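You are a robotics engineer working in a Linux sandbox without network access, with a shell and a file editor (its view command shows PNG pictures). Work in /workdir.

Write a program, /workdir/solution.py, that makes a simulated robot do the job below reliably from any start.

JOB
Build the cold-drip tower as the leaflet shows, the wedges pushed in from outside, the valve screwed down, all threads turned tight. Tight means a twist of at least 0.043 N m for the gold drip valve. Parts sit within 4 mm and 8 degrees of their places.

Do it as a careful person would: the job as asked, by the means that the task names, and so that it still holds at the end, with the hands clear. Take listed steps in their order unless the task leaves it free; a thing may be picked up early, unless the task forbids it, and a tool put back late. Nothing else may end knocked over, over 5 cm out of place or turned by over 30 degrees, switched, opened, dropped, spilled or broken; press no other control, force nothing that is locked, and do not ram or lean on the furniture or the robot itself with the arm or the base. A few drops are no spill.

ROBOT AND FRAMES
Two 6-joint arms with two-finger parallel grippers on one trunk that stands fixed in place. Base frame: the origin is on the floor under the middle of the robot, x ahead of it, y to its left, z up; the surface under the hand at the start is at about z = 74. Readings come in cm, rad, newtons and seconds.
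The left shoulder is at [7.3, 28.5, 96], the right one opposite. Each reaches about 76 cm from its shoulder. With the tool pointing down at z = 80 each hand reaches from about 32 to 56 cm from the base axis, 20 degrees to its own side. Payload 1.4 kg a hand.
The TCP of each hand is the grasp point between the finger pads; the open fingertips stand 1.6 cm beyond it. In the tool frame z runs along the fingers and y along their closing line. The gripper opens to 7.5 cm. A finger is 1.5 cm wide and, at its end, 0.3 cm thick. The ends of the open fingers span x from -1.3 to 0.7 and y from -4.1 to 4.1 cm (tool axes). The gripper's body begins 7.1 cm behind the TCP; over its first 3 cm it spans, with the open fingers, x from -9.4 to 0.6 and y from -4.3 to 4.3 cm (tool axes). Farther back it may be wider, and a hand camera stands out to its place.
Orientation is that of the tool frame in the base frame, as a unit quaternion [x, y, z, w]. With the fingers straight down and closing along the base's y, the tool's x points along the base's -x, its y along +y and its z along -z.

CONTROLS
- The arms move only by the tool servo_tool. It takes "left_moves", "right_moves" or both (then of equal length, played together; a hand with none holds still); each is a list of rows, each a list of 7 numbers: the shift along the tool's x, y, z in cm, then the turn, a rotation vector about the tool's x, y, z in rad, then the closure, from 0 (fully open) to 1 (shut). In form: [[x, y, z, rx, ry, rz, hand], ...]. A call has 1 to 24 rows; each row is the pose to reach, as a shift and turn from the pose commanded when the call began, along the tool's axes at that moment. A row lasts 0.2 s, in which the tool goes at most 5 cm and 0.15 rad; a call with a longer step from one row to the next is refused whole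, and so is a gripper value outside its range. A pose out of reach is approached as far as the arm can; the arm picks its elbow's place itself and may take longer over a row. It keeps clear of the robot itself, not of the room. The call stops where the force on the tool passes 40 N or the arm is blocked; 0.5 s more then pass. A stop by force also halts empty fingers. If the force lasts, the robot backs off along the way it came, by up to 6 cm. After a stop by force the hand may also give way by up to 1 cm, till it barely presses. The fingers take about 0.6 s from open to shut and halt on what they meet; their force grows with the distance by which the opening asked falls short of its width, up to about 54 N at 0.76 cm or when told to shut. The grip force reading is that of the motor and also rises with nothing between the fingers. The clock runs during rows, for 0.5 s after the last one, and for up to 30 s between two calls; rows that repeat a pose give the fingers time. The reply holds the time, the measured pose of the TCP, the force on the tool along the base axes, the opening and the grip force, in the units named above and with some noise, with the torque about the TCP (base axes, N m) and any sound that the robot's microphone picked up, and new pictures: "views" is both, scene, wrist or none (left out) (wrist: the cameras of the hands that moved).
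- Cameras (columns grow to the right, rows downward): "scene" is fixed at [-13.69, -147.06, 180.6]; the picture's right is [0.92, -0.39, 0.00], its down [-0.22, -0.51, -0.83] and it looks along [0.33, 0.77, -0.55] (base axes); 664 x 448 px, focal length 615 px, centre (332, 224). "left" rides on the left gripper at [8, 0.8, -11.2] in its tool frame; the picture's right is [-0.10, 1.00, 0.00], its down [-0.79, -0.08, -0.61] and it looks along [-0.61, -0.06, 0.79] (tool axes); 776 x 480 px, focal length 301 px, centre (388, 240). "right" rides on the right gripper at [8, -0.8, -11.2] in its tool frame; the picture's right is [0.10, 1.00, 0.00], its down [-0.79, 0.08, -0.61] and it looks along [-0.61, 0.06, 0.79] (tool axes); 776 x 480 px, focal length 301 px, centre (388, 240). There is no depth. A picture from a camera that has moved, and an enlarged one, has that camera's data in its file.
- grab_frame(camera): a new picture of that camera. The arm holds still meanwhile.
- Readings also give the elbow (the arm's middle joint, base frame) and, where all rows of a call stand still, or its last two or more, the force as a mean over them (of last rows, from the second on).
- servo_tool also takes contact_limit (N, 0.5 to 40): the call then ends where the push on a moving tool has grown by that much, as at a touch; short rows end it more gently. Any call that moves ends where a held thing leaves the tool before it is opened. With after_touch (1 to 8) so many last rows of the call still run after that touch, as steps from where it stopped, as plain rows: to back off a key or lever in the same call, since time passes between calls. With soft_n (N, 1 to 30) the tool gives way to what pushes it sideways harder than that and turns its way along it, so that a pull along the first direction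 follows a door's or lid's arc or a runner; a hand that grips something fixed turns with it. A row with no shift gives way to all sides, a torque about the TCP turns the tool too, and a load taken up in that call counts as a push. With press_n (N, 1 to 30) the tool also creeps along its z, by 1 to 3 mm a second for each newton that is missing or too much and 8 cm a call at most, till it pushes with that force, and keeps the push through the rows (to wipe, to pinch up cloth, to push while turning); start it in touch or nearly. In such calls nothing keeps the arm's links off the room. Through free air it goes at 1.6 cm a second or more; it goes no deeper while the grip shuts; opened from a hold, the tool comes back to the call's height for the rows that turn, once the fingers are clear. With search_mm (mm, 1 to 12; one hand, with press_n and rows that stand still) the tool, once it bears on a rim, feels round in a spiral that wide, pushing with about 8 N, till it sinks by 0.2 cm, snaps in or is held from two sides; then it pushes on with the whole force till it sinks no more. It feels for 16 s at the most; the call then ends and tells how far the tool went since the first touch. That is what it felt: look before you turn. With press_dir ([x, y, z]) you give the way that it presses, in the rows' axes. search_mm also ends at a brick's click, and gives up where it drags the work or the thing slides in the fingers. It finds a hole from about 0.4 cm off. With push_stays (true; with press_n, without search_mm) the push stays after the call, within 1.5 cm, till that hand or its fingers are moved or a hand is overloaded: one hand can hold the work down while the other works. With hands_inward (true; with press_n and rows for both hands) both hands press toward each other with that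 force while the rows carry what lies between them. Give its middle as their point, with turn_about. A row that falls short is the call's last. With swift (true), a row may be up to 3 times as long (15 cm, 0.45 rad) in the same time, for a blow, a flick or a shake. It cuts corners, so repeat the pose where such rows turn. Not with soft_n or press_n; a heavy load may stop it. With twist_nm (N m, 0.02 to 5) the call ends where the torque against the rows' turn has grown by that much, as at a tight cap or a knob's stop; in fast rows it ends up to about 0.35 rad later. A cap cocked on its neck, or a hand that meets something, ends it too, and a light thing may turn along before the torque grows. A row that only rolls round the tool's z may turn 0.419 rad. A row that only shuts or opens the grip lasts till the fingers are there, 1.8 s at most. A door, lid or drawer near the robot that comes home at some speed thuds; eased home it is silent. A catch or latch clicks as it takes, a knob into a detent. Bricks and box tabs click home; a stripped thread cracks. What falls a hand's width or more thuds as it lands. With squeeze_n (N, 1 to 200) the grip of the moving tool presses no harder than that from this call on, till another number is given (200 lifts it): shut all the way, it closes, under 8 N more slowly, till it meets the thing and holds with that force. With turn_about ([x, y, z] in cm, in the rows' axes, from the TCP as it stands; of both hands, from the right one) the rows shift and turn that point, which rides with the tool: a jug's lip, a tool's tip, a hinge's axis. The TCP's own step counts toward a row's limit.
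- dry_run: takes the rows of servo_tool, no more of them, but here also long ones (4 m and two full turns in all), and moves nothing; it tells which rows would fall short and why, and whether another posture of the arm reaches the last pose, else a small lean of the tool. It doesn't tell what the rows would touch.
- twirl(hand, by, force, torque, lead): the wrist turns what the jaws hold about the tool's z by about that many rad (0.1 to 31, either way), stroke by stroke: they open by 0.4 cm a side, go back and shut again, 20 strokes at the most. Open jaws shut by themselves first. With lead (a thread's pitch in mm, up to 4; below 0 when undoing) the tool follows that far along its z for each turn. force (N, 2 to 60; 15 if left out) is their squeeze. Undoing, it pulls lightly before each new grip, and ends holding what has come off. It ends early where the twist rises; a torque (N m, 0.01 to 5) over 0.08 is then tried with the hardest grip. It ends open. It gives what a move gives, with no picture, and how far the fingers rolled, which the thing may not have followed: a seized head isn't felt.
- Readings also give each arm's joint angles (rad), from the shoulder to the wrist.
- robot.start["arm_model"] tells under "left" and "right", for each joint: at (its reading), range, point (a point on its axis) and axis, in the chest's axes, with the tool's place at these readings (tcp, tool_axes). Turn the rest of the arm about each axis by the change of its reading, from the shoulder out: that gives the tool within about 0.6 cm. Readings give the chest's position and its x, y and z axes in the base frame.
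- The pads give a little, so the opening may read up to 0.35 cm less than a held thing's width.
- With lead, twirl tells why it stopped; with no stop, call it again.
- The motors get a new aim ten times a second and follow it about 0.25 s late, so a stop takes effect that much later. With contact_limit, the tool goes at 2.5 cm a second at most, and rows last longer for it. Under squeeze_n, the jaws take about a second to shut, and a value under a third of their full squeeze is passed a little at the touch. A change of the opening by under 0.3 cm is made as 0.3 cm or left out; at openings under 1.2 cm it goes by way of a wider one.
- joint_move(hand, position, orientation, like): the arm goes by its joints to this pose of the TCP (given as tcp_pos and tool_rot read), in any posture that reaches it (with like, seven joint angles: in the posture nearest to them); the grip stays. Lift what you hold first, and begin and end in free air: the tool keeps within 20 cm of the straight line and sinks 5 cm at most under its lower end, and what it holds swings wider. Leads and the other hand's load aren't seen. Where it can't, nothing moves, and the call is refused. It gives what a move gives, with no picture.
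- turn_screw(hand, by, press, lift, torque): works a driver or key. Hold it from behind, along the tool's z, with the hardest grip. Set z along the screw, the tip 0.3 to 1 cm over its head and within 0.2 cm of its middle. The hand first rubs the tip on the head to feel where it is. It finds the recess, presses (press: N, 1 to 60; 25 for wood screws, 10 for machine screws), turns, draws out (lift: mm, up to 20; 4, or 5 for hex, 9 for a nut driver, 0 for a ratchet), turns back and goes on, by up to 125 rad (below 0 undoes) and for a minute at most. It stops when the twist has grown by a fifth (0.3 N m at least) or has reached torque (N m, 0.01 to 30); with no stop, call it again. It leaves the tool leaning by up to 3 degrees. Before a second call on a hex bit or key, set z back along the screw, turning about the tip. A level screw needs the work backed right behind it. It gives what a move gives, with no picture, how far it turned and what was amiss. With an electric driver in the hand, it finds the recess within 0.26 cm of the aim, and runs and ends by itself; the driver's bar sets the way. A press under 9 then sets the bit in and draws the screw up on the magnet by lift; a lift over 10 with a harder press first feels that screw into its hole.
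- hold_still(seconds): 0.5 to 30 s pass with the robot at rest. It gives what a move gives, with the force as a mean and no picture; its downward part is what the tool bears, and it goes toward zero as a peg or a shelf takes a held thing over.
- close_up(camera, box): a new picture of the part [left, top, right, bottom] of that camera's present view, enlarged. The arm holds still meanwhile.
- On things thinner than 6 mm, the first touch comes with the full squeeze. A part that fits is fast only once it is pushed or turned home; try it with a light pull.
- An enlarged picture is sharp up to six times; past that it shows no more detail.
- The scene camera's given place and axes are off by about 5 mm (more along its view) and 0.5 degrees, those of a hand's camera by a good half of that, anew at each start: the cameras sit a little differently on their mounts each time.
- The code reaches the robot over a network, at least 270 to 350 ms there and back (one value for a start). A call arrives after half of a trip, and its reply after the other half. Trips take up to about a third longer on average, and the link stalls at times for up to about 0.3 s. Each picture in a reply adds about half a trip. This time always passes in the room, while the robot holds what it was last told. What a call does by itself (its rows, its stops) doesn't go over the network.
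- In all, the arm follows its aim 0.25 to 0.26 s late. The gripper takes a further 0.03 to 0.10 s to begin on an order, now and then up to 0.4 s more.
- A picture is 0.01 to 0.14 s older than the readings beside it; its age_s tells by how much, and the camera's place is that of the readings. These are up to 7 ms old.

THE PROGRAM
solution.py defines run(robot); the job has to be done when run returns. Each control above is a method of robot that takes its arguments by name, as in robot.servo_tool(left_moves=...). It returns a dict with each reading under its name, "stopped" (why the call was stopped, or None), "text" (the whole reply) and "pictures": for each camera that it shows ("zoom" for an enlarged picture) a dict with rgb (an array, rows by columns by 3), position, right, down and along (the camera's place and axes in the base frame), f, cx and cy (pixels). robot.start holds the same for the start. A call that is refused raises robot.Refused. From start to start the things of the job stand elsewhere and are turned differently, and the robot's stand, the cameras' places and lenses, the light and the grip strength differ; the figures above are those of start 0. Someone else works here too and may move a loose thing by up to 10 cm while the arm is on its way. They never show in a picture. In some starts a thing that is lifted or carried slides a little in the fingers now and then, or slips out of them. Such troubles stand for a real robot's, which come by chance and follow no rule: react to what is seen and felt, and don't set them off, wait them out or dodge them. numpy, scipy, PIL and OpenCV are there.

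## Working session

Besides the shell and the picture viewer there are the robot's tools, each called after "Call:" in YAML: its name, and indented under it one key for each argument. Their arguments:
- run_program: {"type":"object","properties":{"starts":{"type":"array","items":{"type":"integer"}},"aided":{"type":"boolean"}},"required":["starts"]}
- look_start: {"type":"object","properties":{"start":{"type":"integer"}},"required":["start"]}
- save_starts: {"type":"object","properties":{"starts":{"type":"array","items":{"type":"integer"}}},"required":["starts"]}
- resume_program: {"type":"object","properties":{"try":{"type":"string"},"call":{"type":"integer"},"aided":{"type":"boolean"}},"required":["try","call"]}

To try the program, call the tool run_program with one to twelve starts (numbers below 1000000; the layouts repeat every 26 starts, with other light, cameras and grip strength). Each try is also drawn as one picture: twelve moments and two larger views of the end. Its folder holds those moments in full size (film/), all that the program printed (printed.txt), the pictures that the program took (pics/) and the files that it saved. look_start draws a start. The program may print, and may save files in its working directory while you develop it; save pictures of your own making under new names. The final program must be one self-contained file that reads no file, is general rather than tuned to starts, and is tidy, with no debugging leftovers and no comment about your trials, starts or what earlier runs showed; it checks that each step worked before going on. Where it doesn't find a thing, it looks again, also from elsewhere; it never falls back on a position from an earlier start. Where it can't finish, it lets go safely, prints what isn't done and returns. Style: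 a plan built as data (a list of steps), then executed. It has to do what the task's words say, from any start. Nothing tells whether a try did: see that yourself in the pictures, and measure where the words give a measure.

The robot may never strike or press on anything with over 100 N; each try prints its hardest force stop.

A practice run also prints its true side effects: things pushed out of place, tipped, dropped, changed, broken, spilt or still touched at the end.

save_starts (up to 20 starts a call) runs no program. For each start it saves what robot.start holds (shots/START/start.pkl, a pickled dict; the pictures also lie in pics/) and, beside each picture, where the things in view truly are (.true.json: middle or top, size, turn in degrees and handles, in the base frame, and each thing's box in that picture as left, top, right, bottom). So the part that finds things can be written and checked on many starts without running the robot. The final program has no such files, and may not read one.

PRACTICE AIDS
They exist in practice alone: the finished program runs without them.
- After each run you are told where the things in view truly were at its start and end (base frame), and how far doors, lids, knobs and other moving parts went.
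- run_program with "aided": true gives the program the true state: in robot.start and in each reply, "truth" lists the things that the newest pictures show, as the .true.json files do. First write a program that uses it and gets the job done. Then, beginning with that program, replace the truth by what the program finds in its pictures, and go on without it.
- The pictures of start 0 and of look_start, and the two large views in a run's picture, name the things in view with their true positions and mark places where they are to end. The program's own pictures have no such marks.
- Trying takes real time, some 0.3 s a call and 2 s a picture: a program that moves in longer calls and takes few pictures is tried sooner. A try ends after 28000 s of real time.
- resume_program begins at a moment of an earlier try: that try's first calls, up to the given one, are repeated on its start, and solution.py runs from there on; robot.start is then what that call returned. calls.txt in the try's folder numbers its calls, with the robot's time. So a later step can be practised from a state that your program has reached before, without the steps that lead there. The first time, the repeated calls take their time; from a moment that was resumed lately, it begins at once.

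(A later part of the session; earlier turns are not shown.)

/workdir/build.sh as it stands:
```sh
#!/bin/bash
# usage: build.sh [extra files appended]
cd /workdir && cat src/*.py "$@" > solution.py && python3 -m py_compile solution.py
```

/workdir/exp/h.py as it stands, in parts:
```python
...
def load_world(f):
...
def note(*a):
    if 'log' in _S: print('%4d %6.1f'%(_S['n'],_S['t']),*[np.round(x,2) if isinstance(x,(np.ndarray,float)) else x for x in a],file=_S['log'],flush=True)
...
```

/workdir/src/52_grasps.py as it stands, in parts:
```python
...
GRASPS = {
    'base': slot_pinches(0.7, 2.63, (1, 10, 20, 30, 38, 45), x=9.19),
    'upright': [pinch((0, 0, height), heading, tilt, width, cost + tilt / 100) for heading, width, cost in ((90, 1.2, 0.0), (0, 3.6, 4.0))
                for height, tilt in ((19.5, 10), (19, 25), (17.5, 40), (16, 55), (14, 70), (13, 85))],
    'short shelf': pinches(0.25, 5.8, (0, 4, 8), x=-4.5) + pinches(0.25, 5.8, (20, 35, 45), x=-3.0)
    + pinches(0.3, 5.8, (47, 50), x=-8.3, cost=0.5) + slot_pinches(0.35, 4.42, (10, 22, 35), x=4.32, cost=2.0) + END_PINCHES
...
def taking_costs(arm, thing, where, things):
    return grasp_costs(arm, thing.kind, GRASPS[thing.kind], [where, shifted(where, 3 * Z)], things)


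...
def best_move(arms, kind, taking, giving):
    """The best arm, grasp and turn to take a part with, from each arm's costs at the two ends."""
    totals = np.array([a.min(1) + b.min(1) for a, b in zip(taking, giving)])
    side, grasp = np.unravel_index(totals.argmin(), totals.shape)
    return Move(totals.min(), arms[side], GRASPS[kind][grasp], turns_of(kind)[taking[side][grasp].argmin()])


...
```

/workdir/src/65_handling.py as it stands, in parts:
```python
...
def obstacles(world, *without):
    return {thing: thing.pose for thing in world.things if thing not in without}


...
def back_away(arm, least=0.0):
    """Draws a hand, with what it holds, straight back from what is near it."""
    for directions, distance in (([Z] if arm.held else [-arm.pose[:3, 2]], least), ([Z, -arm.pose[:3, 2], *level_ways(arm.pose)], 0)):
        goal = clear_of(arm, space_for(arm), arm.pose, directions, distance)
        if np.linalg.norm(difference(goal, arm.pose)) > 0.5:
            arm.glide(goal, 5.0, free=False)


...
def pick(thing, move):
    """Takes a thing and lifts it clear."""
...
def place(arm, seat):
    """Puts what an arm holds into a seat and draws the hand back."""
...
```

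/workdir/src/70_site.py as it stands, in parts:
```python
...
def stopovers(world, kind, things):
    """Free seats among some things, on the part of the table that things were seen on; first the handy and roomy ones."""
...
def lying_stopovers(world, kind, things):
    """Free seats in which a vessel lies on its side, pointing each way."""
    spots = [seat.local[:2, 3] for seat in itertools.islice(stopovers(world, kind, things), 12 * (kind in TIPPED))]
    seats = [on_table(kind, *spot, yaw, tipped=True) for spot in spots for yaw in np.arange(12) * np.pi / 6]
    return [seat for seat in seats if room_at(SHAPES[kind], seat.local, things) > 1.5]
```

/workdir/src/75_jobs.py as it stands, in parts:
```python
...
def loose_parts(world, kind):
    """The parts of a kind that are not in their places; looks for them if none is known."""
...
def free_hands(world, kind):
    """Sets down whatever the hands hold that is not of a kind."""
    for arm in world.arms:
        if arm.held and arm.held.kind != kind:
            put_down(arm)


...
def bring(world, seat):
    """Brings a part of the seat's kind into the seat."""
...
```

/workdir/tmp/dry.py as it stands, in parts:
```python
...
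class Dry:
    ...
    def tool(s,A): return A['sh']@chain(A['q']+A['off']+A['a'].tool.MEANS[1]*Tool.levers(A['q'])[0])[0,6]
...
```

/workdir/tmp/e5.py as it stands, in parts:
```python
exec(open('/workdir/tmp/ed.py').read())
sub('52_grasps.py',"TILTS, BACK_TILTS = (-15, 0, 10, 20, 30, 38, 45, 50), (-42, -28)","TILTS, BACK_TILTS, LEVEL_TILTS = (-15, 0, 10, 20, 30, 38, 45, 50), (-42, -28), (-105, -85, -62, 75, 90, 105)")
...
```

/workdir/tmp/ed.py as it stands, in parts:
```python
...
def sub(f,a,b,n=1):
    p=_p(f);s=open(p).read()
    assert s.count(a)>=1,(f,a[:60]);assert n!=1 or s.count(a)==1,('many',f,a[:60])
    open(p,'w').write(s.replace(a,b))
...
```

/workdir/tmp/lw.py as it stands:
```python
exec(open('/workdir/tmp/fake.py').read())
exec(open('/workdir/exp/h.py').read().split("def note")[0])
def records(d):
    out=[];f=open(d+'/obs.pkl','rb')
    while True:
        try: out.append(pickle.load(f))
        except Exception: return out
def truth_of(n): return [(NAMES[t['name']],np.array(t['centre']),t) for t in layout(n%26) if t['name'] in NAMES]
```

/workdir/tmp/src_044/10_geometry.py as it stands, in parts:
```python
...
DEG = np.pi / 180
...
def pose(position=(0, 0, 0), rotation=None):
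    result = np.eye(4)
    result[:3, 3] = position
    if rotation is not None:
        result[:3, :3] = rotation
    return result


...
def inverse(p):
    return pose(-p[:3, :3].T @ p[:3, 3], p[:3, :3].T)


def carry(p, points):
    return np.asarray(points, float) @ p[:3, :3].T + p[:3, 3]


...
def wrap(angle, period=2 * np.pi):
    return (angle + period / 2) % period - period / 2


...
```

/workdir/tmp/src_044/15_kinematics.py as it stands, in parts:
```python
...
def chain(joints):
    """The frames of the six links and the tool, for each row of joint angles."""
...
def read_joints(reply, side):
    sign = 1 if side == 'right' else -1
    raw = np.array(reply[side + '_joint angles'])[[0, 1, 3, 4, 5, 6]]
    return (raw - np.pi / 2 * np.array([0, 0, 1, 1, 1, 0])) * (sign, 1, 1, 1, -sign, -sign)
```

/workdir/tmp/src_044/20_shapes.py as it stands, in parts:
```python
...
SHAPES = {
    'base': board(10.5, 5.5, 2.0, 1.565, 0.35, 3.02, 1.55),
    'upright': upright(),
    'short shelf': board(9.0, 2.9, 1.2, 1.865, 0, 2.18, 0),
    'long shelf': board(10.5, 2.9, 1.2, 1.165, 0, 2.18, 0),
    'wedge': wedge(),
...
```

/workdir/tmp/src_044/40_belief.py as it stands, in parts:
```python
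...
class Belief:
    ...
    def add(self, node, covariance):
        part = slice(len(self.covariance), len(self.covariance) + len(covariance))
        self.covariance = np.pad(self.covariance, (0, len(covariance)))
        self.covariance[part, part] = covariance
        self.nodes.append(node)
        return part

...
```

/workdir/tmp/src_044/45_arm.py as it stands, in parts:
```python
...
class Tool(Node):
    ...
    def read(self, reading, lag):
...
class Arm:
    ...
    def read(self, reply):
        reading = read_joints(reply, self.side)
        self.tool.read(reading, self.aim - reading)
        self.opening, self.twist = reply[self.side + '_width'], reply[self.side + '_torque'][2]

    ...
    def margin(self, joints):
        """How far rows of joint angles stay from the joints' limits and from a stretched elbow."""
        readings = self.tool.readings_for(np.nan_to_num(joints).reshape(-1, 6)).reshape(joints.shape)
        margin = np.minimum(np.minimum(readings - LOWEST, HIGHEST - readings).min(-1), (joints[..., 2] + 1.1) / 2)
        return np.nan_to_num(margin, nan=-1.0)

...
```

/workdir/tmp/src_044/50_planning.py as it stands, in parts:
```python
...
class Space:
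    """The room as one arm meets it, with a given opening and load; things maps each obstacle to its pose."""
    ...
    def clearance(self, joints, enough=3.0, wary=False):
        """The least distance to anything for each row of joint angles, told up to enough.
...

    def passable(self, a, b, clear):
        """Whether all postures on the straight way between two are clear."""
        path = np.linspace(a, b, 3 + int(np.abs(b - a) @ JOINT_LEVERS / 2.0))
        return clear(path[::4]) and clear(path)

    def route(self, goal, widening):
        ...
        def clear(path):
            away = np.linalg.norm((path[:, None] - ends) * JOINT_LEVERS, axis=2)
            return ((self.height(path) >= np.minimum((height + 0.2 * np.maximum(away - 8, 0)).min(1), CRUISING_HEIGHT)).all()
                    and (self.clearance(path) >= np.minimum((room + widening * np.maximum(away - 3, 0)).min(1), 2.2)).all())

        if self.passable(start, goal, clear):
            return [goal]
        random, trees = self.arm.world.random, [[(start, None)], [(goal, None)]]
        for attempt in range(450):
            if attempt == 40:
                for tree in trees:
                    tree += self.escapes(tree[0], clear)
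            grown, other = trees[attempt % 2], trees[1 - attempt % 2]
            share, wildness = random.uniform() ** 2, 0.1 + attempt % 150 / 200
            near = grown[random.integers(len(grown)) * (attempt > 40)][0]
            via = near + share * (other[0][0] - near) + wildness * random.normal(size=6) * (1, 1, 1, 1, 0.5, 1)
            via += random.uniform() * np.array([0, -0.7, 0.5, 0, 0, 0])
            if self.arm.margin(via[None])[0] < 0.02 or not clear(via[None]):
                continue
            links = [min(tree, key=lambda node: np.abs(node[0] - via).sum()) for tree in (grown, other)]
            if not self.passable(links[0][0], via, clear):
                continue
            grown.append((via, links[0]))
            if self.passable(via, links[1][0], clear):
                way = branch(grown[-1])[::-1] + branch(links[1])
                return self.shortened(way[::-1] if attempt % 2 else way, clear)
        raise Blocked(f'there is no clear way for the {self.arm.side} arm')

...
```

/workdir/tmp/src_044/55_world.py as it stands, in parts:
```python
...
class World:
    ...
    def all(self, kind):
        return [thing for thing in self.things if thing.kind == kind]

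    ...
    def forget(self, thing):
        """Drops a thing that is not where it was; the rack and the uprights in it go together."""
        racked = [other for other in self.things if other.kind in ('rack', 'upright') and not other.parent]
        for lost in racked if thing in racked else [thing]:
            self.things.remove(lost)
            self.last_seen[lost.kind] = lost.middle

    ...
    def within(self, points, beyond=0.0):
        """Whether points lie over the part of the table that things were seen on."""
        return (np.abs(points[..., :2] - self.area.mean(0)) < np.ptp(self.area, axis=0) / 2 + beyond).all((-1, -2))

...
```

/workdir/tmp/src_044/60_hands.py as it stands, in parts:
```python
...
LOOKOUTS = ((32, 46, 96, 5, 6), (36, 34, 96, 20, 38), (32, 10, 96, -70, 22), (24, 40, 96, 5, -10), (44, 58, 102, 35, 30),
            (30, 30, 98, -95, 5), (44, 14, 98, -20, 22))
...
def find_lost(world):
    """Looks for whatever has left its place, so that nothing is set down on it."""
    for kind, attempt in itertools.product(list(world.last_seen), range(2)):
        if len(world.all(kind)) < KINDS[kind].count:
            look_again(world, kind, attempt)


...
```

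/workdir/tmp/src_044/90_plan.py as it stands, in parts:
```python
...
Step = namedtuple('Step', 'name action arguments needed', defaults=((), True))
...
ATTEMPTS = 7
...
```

View /workdir/tmp/v.png

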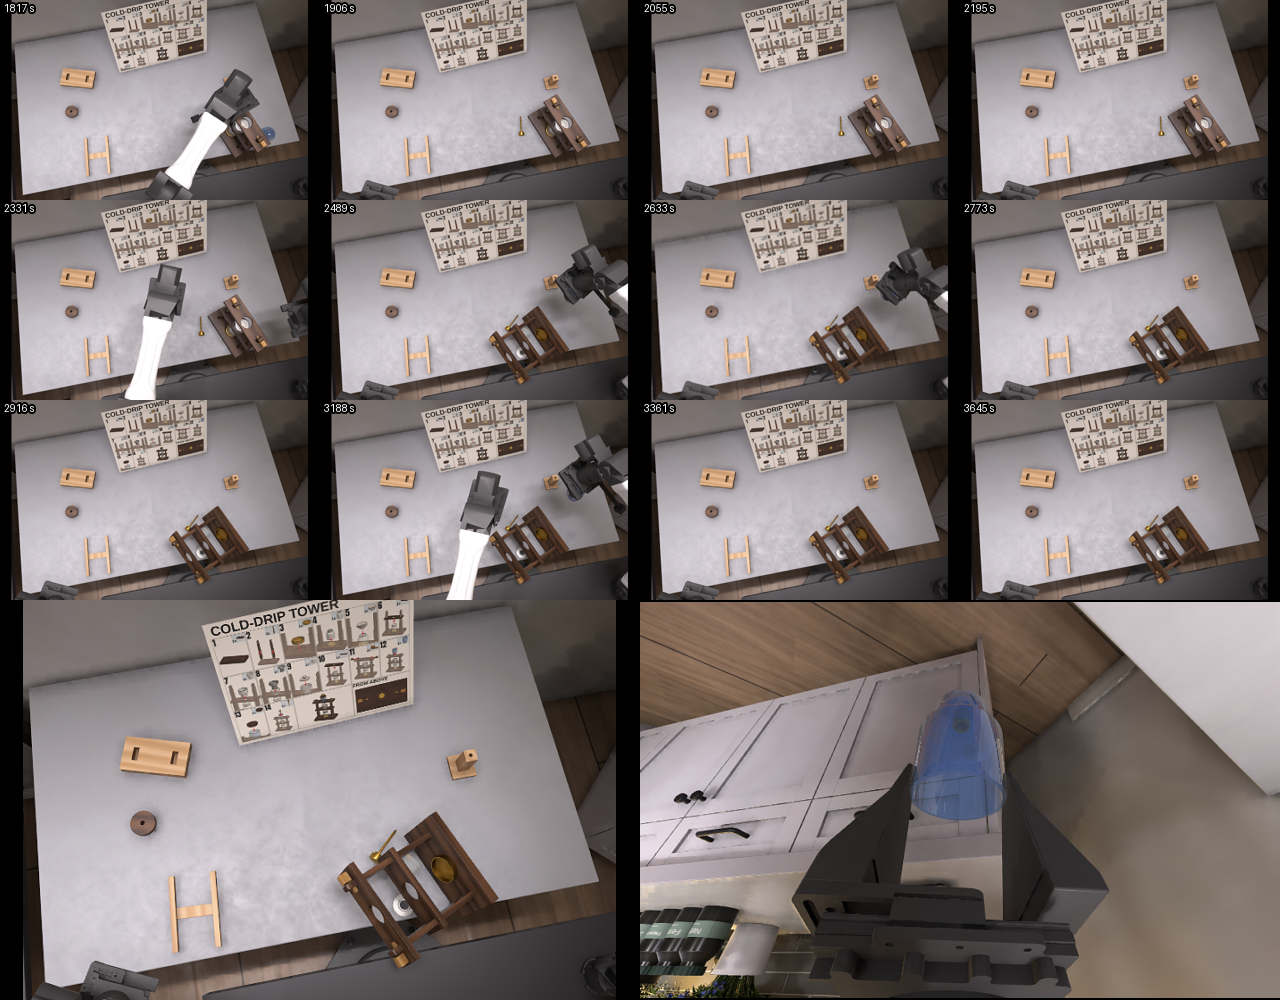

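```bash
cd /workdir; cat > tmp/q73.py <<'E'
exec(open('/workdir/tmp/lw.py').read())
w=load_world(glob.glob('/workdir/runs/050_start64/w_1227*')[0]);prev=None
g=[g for g in GRASPS['blue glass'] if abs(np.arccos(-g.tool[2,2])/DEG-30)<1][0]
load=carry(inverse(g.tool),SHAPES['blue glass'].hull-3*Z)
for r in records('/workdir/runs/050_start64'):
    if r[0]!='call': continue
    J=[read_joints(r[4],a.side)+a.joints-a.tool.reading for a in w.arms]
    if prev and 2300<r[4]['time']<2500:
        for a,p,j in zip(w.arms,prev,J):
            if np.abs(p-j).max()>0.05:
                P=np.linspace(p,j,40);c=Space(a,obstacles(w)).clearance(P,9).min();d=Space(a,obstacles(w),load=load).clearance(P,9).min() if a is w.right else 9
                if min(c,d)<3: print(r[1],r[4]['time'],a.side,'arm %.1f glass %.1f'%(c,d))
    prev=J
print(w.area)
E
python3 tmp/q73.py
```

```text
1475 2341.8 left arm 0.3 glass 9.0
1477 2350.8 right arm 0.1 glass 0.1
1488 2359.7 left arm 0.3 glass 9.0
1496 2366.7 right arm 0.1 glass 0.1
1525 2401.4 left arm 0.3 glass 9.0
1526 2404.2 right arm 2.4 glass 2.4
1527 2409.0 right arm 2.1 glass -0.6
1534 2418.7 left arm 0.3 glass 9.0
1541 2425.3 right arm 3.1 glass -0.5
1542 2430.4 right arm 3.8 glass 2.3
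1571 2473.1 left arm 0.1 glass 9.0
1572 2477.4 right arm 3.0 glass 0.5
1597 2499.4 right arm 0.2 glass 0.2
[[ 21.384 -29.152]
 [ 74.628  57.996]]
```

```bash
cd /workdir && cat >> tmp/q73.py <<'E'
prev=None
for r in records('/workdir/runs/050_start64'):
    if r[0]!='call': continue
    J=[read_joints(r[4],a.side)+a.joints-a.tool.reading for a in w.arms]
    if r[1] in(1475,1477):
        k=r[1]==1477;a=w.arms[k];P=np.linspace(prev[k],J[k],12)
        print(Space(a,{}).clearance(P,9).round(1),[(t.kind,Space(a,{t:t.pose}).clearance(P,9).min().round(1)) for t in w.things if Space(a,{t:t.pose}).clearance(P,9).min()<Space(a,{}).clearance(P,9).min()],P[[0,-1]].round(2))
    prev=J
E
python3 tmp/q73.py | tail -4
```

```text
[3.5 3.5 3.5 3.5 3.5 3.5 3.5 3.5 3.5 2.8 1.6 0.3] [] [[-0.41  0.25 -0.32 -0.3   0.03  0.06]
 [ 1.1  -0.3   0.44 -0.45 -0.   -0.02]]
[3.8 3.8 3.8 3.8 3.1 2.4 1.7 1.2 0.8 0.4 0.2 0.1] [] [[-0.5  -0.2   0.31 -0.25  0.05  0.77]
 [-1.11 -0.3   0.44 -0.44 -0.    0.  ]]
```

```bash
cd /workdir && python3 - <<'E'
exec(open('/workdir/tmp/ed.py').read())
sub('src/50_planning.py',"for attempt in range(450):","for attempt in range(550):")
sub('src/50_planning.py','''            if self.arm.margin(via[None])[0] < 0.02 or not clear(via[None]):
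                continue
''','''            if self.arm.margin(via[None])[0] < 0.02 or attempt < 250 and self.overhangs(via) or not clear(via[None]):
                continue
''')
sub('src/50_planning.py','''    def passable(self, a, b, clear):''','''    def overhangs(self, joints):
        """Whether a posture holds the load near the table's edge or beyond it."""
        return self.load is not None and not self.arm.world.within(carry(self.arm.tool.outer @ chain(joints)[0, 6], self.load), -3.0)

    def passable(self, a, b, clear):''')
E
cat > exp/e63.py <<'E'
FROM='045';ATTEMPTS=2;LOOKOUTS=LOOKOUTS[:3]
def _lay(w,kind,want):
    free_hands(w,None);t,=w.all(kind);things=obstacles(w,t);taking=[taking_costs(a,t,t.pose,things) for a in w.arms];O=[]
    for s in lying_stopovers(w,kind,things):
        m=best_move(w.arms,kind,taking,[taking_costs(a,t,s.local,things) for a in w.arms]);O.append((m.cost+4*abs(wrap(np.arctan2(s.local[1,2],s.local[0,2])-want,2*np.pi)),m,s))
    _,m,s=min(O,key=lambda o:o[0]);note('LAY',s.local[:3,2],s.local[:3,3]);pick(t,m);place(m.arm,s);back_away(m.arm,8);w.forget(t);w.fallen.add(kind);find_lost(w)
def _up(w,kind):
    t,=loose_parts(w,kind);note('FOUND',t.pose[:3,2],t.middle);bring(w,next(stopovers(w,kind,obstacles(w,t))))
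PLAN=[s for k,a in(('blue glass',0),('brewing glass',1.5),('carafe',-1.5),('basket',3)) for s in(Step('lay '+k,_lay,(k,a),False),Step('up '+k,_up,(k,),False))]
E
cat exp/e63.py exp/h.py > tmp/x.py; ./build.sh tmp/x.py; ls runs/045_start66/w_*choose*
```

```text
runs/045_start66/w_0168_choose-the-site_251.8.pkl
```

```bash
cd /workdir && ls && wc -l src/*.py && cat exp/e63.py
```

```text
__pycache__
build.sh
dev.py
exp
pics
runs
shots
solution.py
src
start0
tmp
   113 src/10_geometry.py
    54 src/15_kinematics.py
   211 src/20_shapes.py
   222 src/30_vision.py
   144 src/35_finding.py
   107 src/40_belief.py
   310 src/45_arm.py
   145 src/50_planning.py
   205 src/52_grasps.py
   336 src/55_world.py
   119 src/60_hands.py
   528 src/65_handling.py
   125 src/70_site.py
   117 src/72_dragging.py
   136 src/75_jobs.py
    77 src/80_fasteners.py
    63 src/90_plan.py
  3012 total
FROM='045';ATTEMPTS=2;LOOKOUTS=LOOKOUTS[:3]
def _lay(w,kind,want):
    free_hands(w,None);t,=w.all(kind);things=obstacles(w,t);taking=[taking_costs(a,t,t.pose,things) for a in w.arms];O=[]
    for s in lying_stopovers(w,kind,things):
        m=best_move(w.arms,kind,taking,[taking_costs(a,t,s.local,things) for a in w.arms]);O.append((m.cost+4*abs(wrap(np.arctan2(s.local[1,2],s.local[0,2])-want,2*np.pi)),m,s))
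    _,m,s=min(O,key=lambda o:o[0]);note('LAY',s.local[:3,2],s.local[:3,3]);pick(t,m);place(m.arm,s);back_away(m.arm,8);w.forget(t);w.fallen.add(kind);find_lost(w)
def _up(w,kind):
    t,=loose_parts(w,kind);note('FOUND',t.pose[:3,2],t.middle);bring(w,next(stopovers(w,kind,obstacles(w,t))))
PLAN=[s for k,a in(('blue glass',0),('brewing glass',1.5),('carafe',-1.5),('basket',3)) for s in(Step('lay '+k,_lay,(k,a),False),Step('up '+k,_up,(k,),False))]
```

Call:
resume_program:
  try: "045_start66"
  call: 168

```text
start 66: the program ran to its end; ended at 1227 s after 545 calls; force stops 0; side effects: none; picture: runs/051_start66/film.png
truly, at the start (base frame, cm): walnut tower base middle [55.0, 5.9, 75.0], turned 77.0 degrees; walnut upright middle [56.7, 34.1, 86.3], turned -103.0 degrees; bamboo wedge middle [28.7, 7.5, 74.9], turned 102.0 degrees; walnut upright middle [54.8, 25.3, 86.3], turned -103.0 degrees; bamboo wedge middle [36.4, 9.4, 74.9], turned -82.0 degrees; short walnut shelf middle [28.6, 30.4, 75.8], turned -94.0 degrees; long walnut shelf middle [40.9, 29.6, 75.8], turned -85.0 degrees; gold drip dish middle [35.4, 1.2, 74.7], turned 5.0 degrees; small glass carafe middle [52.2, -28.5, 77.1], turned 71.0 degrees; white carafe collar middle [74.2, -27.9, 74.9], turned -34.0 degrees; short brewing glass middle [63.4, -23.8, 76.6], turned -174.0 degrees; steel tea basket middle [61.3, -34.2, 76.3], turned 82.0 degrees; white drip spreader middle [29.5, -22.5, 75.0], turned -107.0 degrees; tall blue water glass middle [45.2, -20.1, 77.7], turned 3.0 degrees; round walnut lid middle [41.7, -7.7, 74.8], turned -13.0 degrees; gold drip valve middle [25.8, -40.2, 74.8], turned -179.0 degrees
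truly, at the end (base frame, cm): walnut tower base middle [55.0, 5.9, 75.0], turned 77.0 degrees; walnut upright middle [56.7, 34.1, 86.3], turned -103.0 degrees; bamboo wedge middle [28.7, 7.5, 74.9], turned 102.0 degrees; walnut upright middle [54.8, 25.3, 86.3], turned -103.0 degrees; bamboo wedge middle [36.4, 9.4, 74.9], turned -82.0 degrees; short walnut shelf middle [28.6, 30.4, 75.8], turned -94.0 degrees; long walnut shelf middle [40.9, 29.6, 75.8], turned -85.0 degrees; gold drip dish middle [35.4, 1.2, 74.7], turned 5.0 degrees; small glass carafe middle [33.9, 16.4, 77.1], turned -76.0 degrees; white carafe collar middle [74.2, -27.9, 74.9], turned -34.0 degrees; short brewing glass middle [42.6, 11.9, 76.6], turned -98.0 degrees; steel tea basket middle [43.0, -20.8, 76.3], turned -106.0 degrees; white drip spreader middle [29.5, -22.5, 75.0], turned -107.0 degrees; tall blue water glass middle [36.4, -14.9, 77.7], turned 21.0 degrees; round walnut lid middle [41.7, -7.7, 74.8], turned -13.0 degrees; gold drip valve middle [25.8, -40.2, 74.8], turned -179.0 degrees
lay brewing glass: the carafe has been moved
up brewing glass: the brewing glass is not to be seen in its place
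```

```bash
cd /workdir && grep -v "steer\|searched" runs/051_start66/log.txt | cut -c1-220 | head -120
```

```text
 168  251.8 RESUME /workdir/runs/051_start66/../045_start66/w_0168_choose-the-site_251.8.pkl
 168  251.8 STEP lay blue glass
 168  251.8 LAY [1. 0. 0.] [ 24.25 -15.    76.8 ]
 168  251.8 PICK blue glass right cost 1.33 tilt 60 [ 45.52 -20.31  77.75]
 184  299.1   held [ 0.8   0.3   0.96 -4.91 -6.97 -1.3 ] w 5.49
 184  299.1 PLACE the table
 193  310.4   cams [[29.0, -19.0, 94.0]]
 199  323.3   DROP blue glass True gate 0.3 out 0.09 [-1.2  0.6]  r:blu54
 202  328.6   check [-1.6  0.1 -1.7  0.5  0.9 -4.4]  r:blu62
 216  344.8 SNAP lay blue glass cpu 30
 216  344.8 STEP up blue glass
 216  344.8 FOUND [ 1.    0.01 -0.02] [ 28.09 -14.98  76.77]
 216  344.8 PICK blue glass right cost 1.66 tilt 60 [ 28.09 -14.98  76.77]
 232  375.1   held [-0.51  0.16  0.13 -0.58 -7.46 -1.07] w 5.49
 232  375.1 PLACE the table
 241  386.4   cams [[33.0, -29.0, 81.0]]
 247  400.2   DROP blue glass True gate 0.3 out 0.02 [3.5 0.4]  r:blu58
 250  405.8   check [ 3.2  1.1 -0.7 -0.  -4.3  2.6]  r:blu53
 251  407.8 SNAP up blue glass cpu 41
 251  407.8 STEP lay brewing glass
 251  407.8 LAY [0.   0.94 0.34] [ 28.   -15.99  75.7 ]
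 251  407.8 PICK brewing glass right cost 0.37 tilt 45 [ 63.78 -23.98  76.65]
 257  439.6 TROUBLE the carafe has been moved
 322  517.9 LAY [0.   0.94 0.34] [ 28.   -15.99  75.7 ]
 322  517.9 PICK brewing glass right cost 0.4 tilt 45 [ 63.74 -23.95  76.65]
 341  572.4   held [ 4.75 -0.45  1.85 10.99 10.22 -5.26] w 5.49
 341  572.4 PLACE the table
 350  586.0   cams [[25.0, -14.0, 94.0]]
 356  598.9   DROP brewing glass True gate 0.3 out 0.02 [0.5 0.7]  r:bre49
 359  604.0   check [-0.1  1.1 -0.7 13.1 -8.   4.3]  r:bre41
 372  622.5 SNAP lay brewing glass cpu 109
 372  622.5 STEP up brewing glass
 372  622.5 FOUND [-0.    0.94  0.35] [ 28.03 -13.5   76.57]
 372  622.5 PICK brewing glass right cost 0.37 tilt 45 [ 28.03 -13.5   76.57]
 388  653.9   held [ 0.06  0.67  0.26 -5.47  6.8   2.85] w 5.52
 388  653.9 PLACE the table
 395  662.2   cams [[33.0, 1.0, 84.0]]
 407  683.8   DROP brewing glass True gate 0.3 out -0.01 [1.5 1. ]  r:bre44
 410  689.0 TROUBLE the brewing glass is not to be seen in its place
 410  689.0   check [  2.    1.2   0.   12.9 -18.3   3.6]  r:bre31! r:bre36! r:bre22!
 450  741.2 FOUND [-0. -0.  1.] [42.79 11.85 76.65]
 450  741.2 PICK brewing glass left cost 0.22 tilt 30 [42.79 11.85 76.65]
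 465  768.0   held [ 0.74 -0.04  0.96 -0.12  4.8  -0.03] w 5.52
 465  768.0 PLACE the table
 471  768.0   cams [[31.0, 19.0, 88.0]]
 477  782.9   DROP brewing glass True gate 0.3 out 0.08 [1.9 0.4]  l:bre51
 481  790.2   check [ 2.2  0.4 -0.8 -0.1  0.3  4.7]  l:bre53
 482  792.2 SNAP up brewing glass cpu 132
 482  792.2 STEP lay carafe
 482  792.2 LAY [-0. -1.  0.] [28.  18.1 76.5]
 482  792.2 PICK carafe right cost 1.74 tilt 42 [ 52.41 -28.74  77.1 ]
 498  833.9   held [ 0.47  0.38  1.47 -4.98  8.33 -0.35] w 4.89
 498  833.9 PLACE the table
 507  851.4   cams [[28.0, 0.0, 81.0]]
 515  866.9   DROP carafe True gate 0.3 out -0.06 [-0.2  1.8]  r:car77
 518  872.0   check [ -3.7   2.    0.2 -19.7   2.2  10. ]  r:car83
 535  902.5 SNAP lay carafe cpu 163
 535  902.5 STEP up carafe
 535  902.5 FOUND [ 0.08 -1.    0.  ] [28.44 14.64 76.49]
 535  902.5 PICK carafe right cost 1.74 tilt 42 [28.44 14.64 76.49]
 554  941.1   held [ -0.77   0.44  -0.41  -4.49 -10.    -4.85] w 4.92
 554  941.1 PLACE the table
 566  957.3   cams [[44.0, -20.0, 95.0]]
 572  971.1   DROP carafe True gate 0.3 out 0.17 [-3.   1.4]  r:car71
 575  976.2   check [-2.6  1.3 -1.8 -3.3 -0.6  0.1]  r:car78
 575  976.2 PICK carafe right cost 0.29 tilt 20 [ 44.76 -18.14  77.28]
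 593 1008.4   held [ 0.38  0.05 -1.16  3.37 -3.61 -0.82] w 4.8
 593 1008.4 PLACE the table
 600 1016.5   cams [[29.0, 6.0, 88.0]]
 606 1028.7   DROP carafe True gate 0.3 out 0.21 [-0.7  0.1]  r:car84
 609 1034.1   check [-0.9  1.5 -1.4 -2.4 -0.6 -0.4]  r:car76
 610 1036.1 SNAP up carafe cpu 181
 610 1036.1 STEP lay basket
 610 1036.1 LAY [-0.96  0.    0.29] [ 51.25 -21.    75.55]
 610 1036.1 PICK basket right cost 1.2 tilt 42 [ 61.52 -34.43  76.33]
 630 1084.5   held [ 0.54 -0.01 -0.3   0.7   8.06  3.65] w 5.49
 630 1084.5 PLACE the table
 638 1093.6   cams [[33.0, -22.0, 86.0]]
 644 1106.2   DROP basket True gate 0.3 out -0.06 [1.2 1.1]  r:bas82
 647 1111.1   check [  1.5   2.7   0.4  -2.3 -21.1 -25.1]  r:bas83
 672 1149.8 SNAP lay basket cpu 218
 672 1149.8 STEP up basket
 672 1149.8 FOUND [-0.95 -0.03  0.31] [ 48.69 -21.34  76.3 ]
 672 1149.8 PICK basket right cost 0.7 tilt 28 [ 48.69 -21.34  76.3 ]
 687 1181.2   held [ 2.04 -0.48  0.72 11.11  0.21  7.11] w 5.46
 687 1181.2 PLACE the table
 697 1193.0   cams [[42.0, -19.0, 96.0]]
 703 1206.0   DROP basket True gate 0.3 out 0.05 [-2.5  0.2]  r:bas87
 707 1212.9   check [-2.2  0.2 -0.7  0.4  1.7 -2.4]  r:bas92
 708 1214.8 SNAP up basket cpu 228
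 708 1214.8 STEP clear the left hand
 711 1220.8 SNAP clear the left hand cpu 228
 711 1220.8 STEP clear the right hand
 713 1226.8 SNAP clear the right hand cpu 228
```

```bash
cd /workdir
cp -r src tmp/src_052 && ./build.sh exp/h.py && python3 -c "import ast;ast.parse(open('solution.py').read())" && grep -n "^ONLY\|^FROM\|^ATTEMPTS" solution.py
```

```text
2970:ATTEMPTS = 7
```

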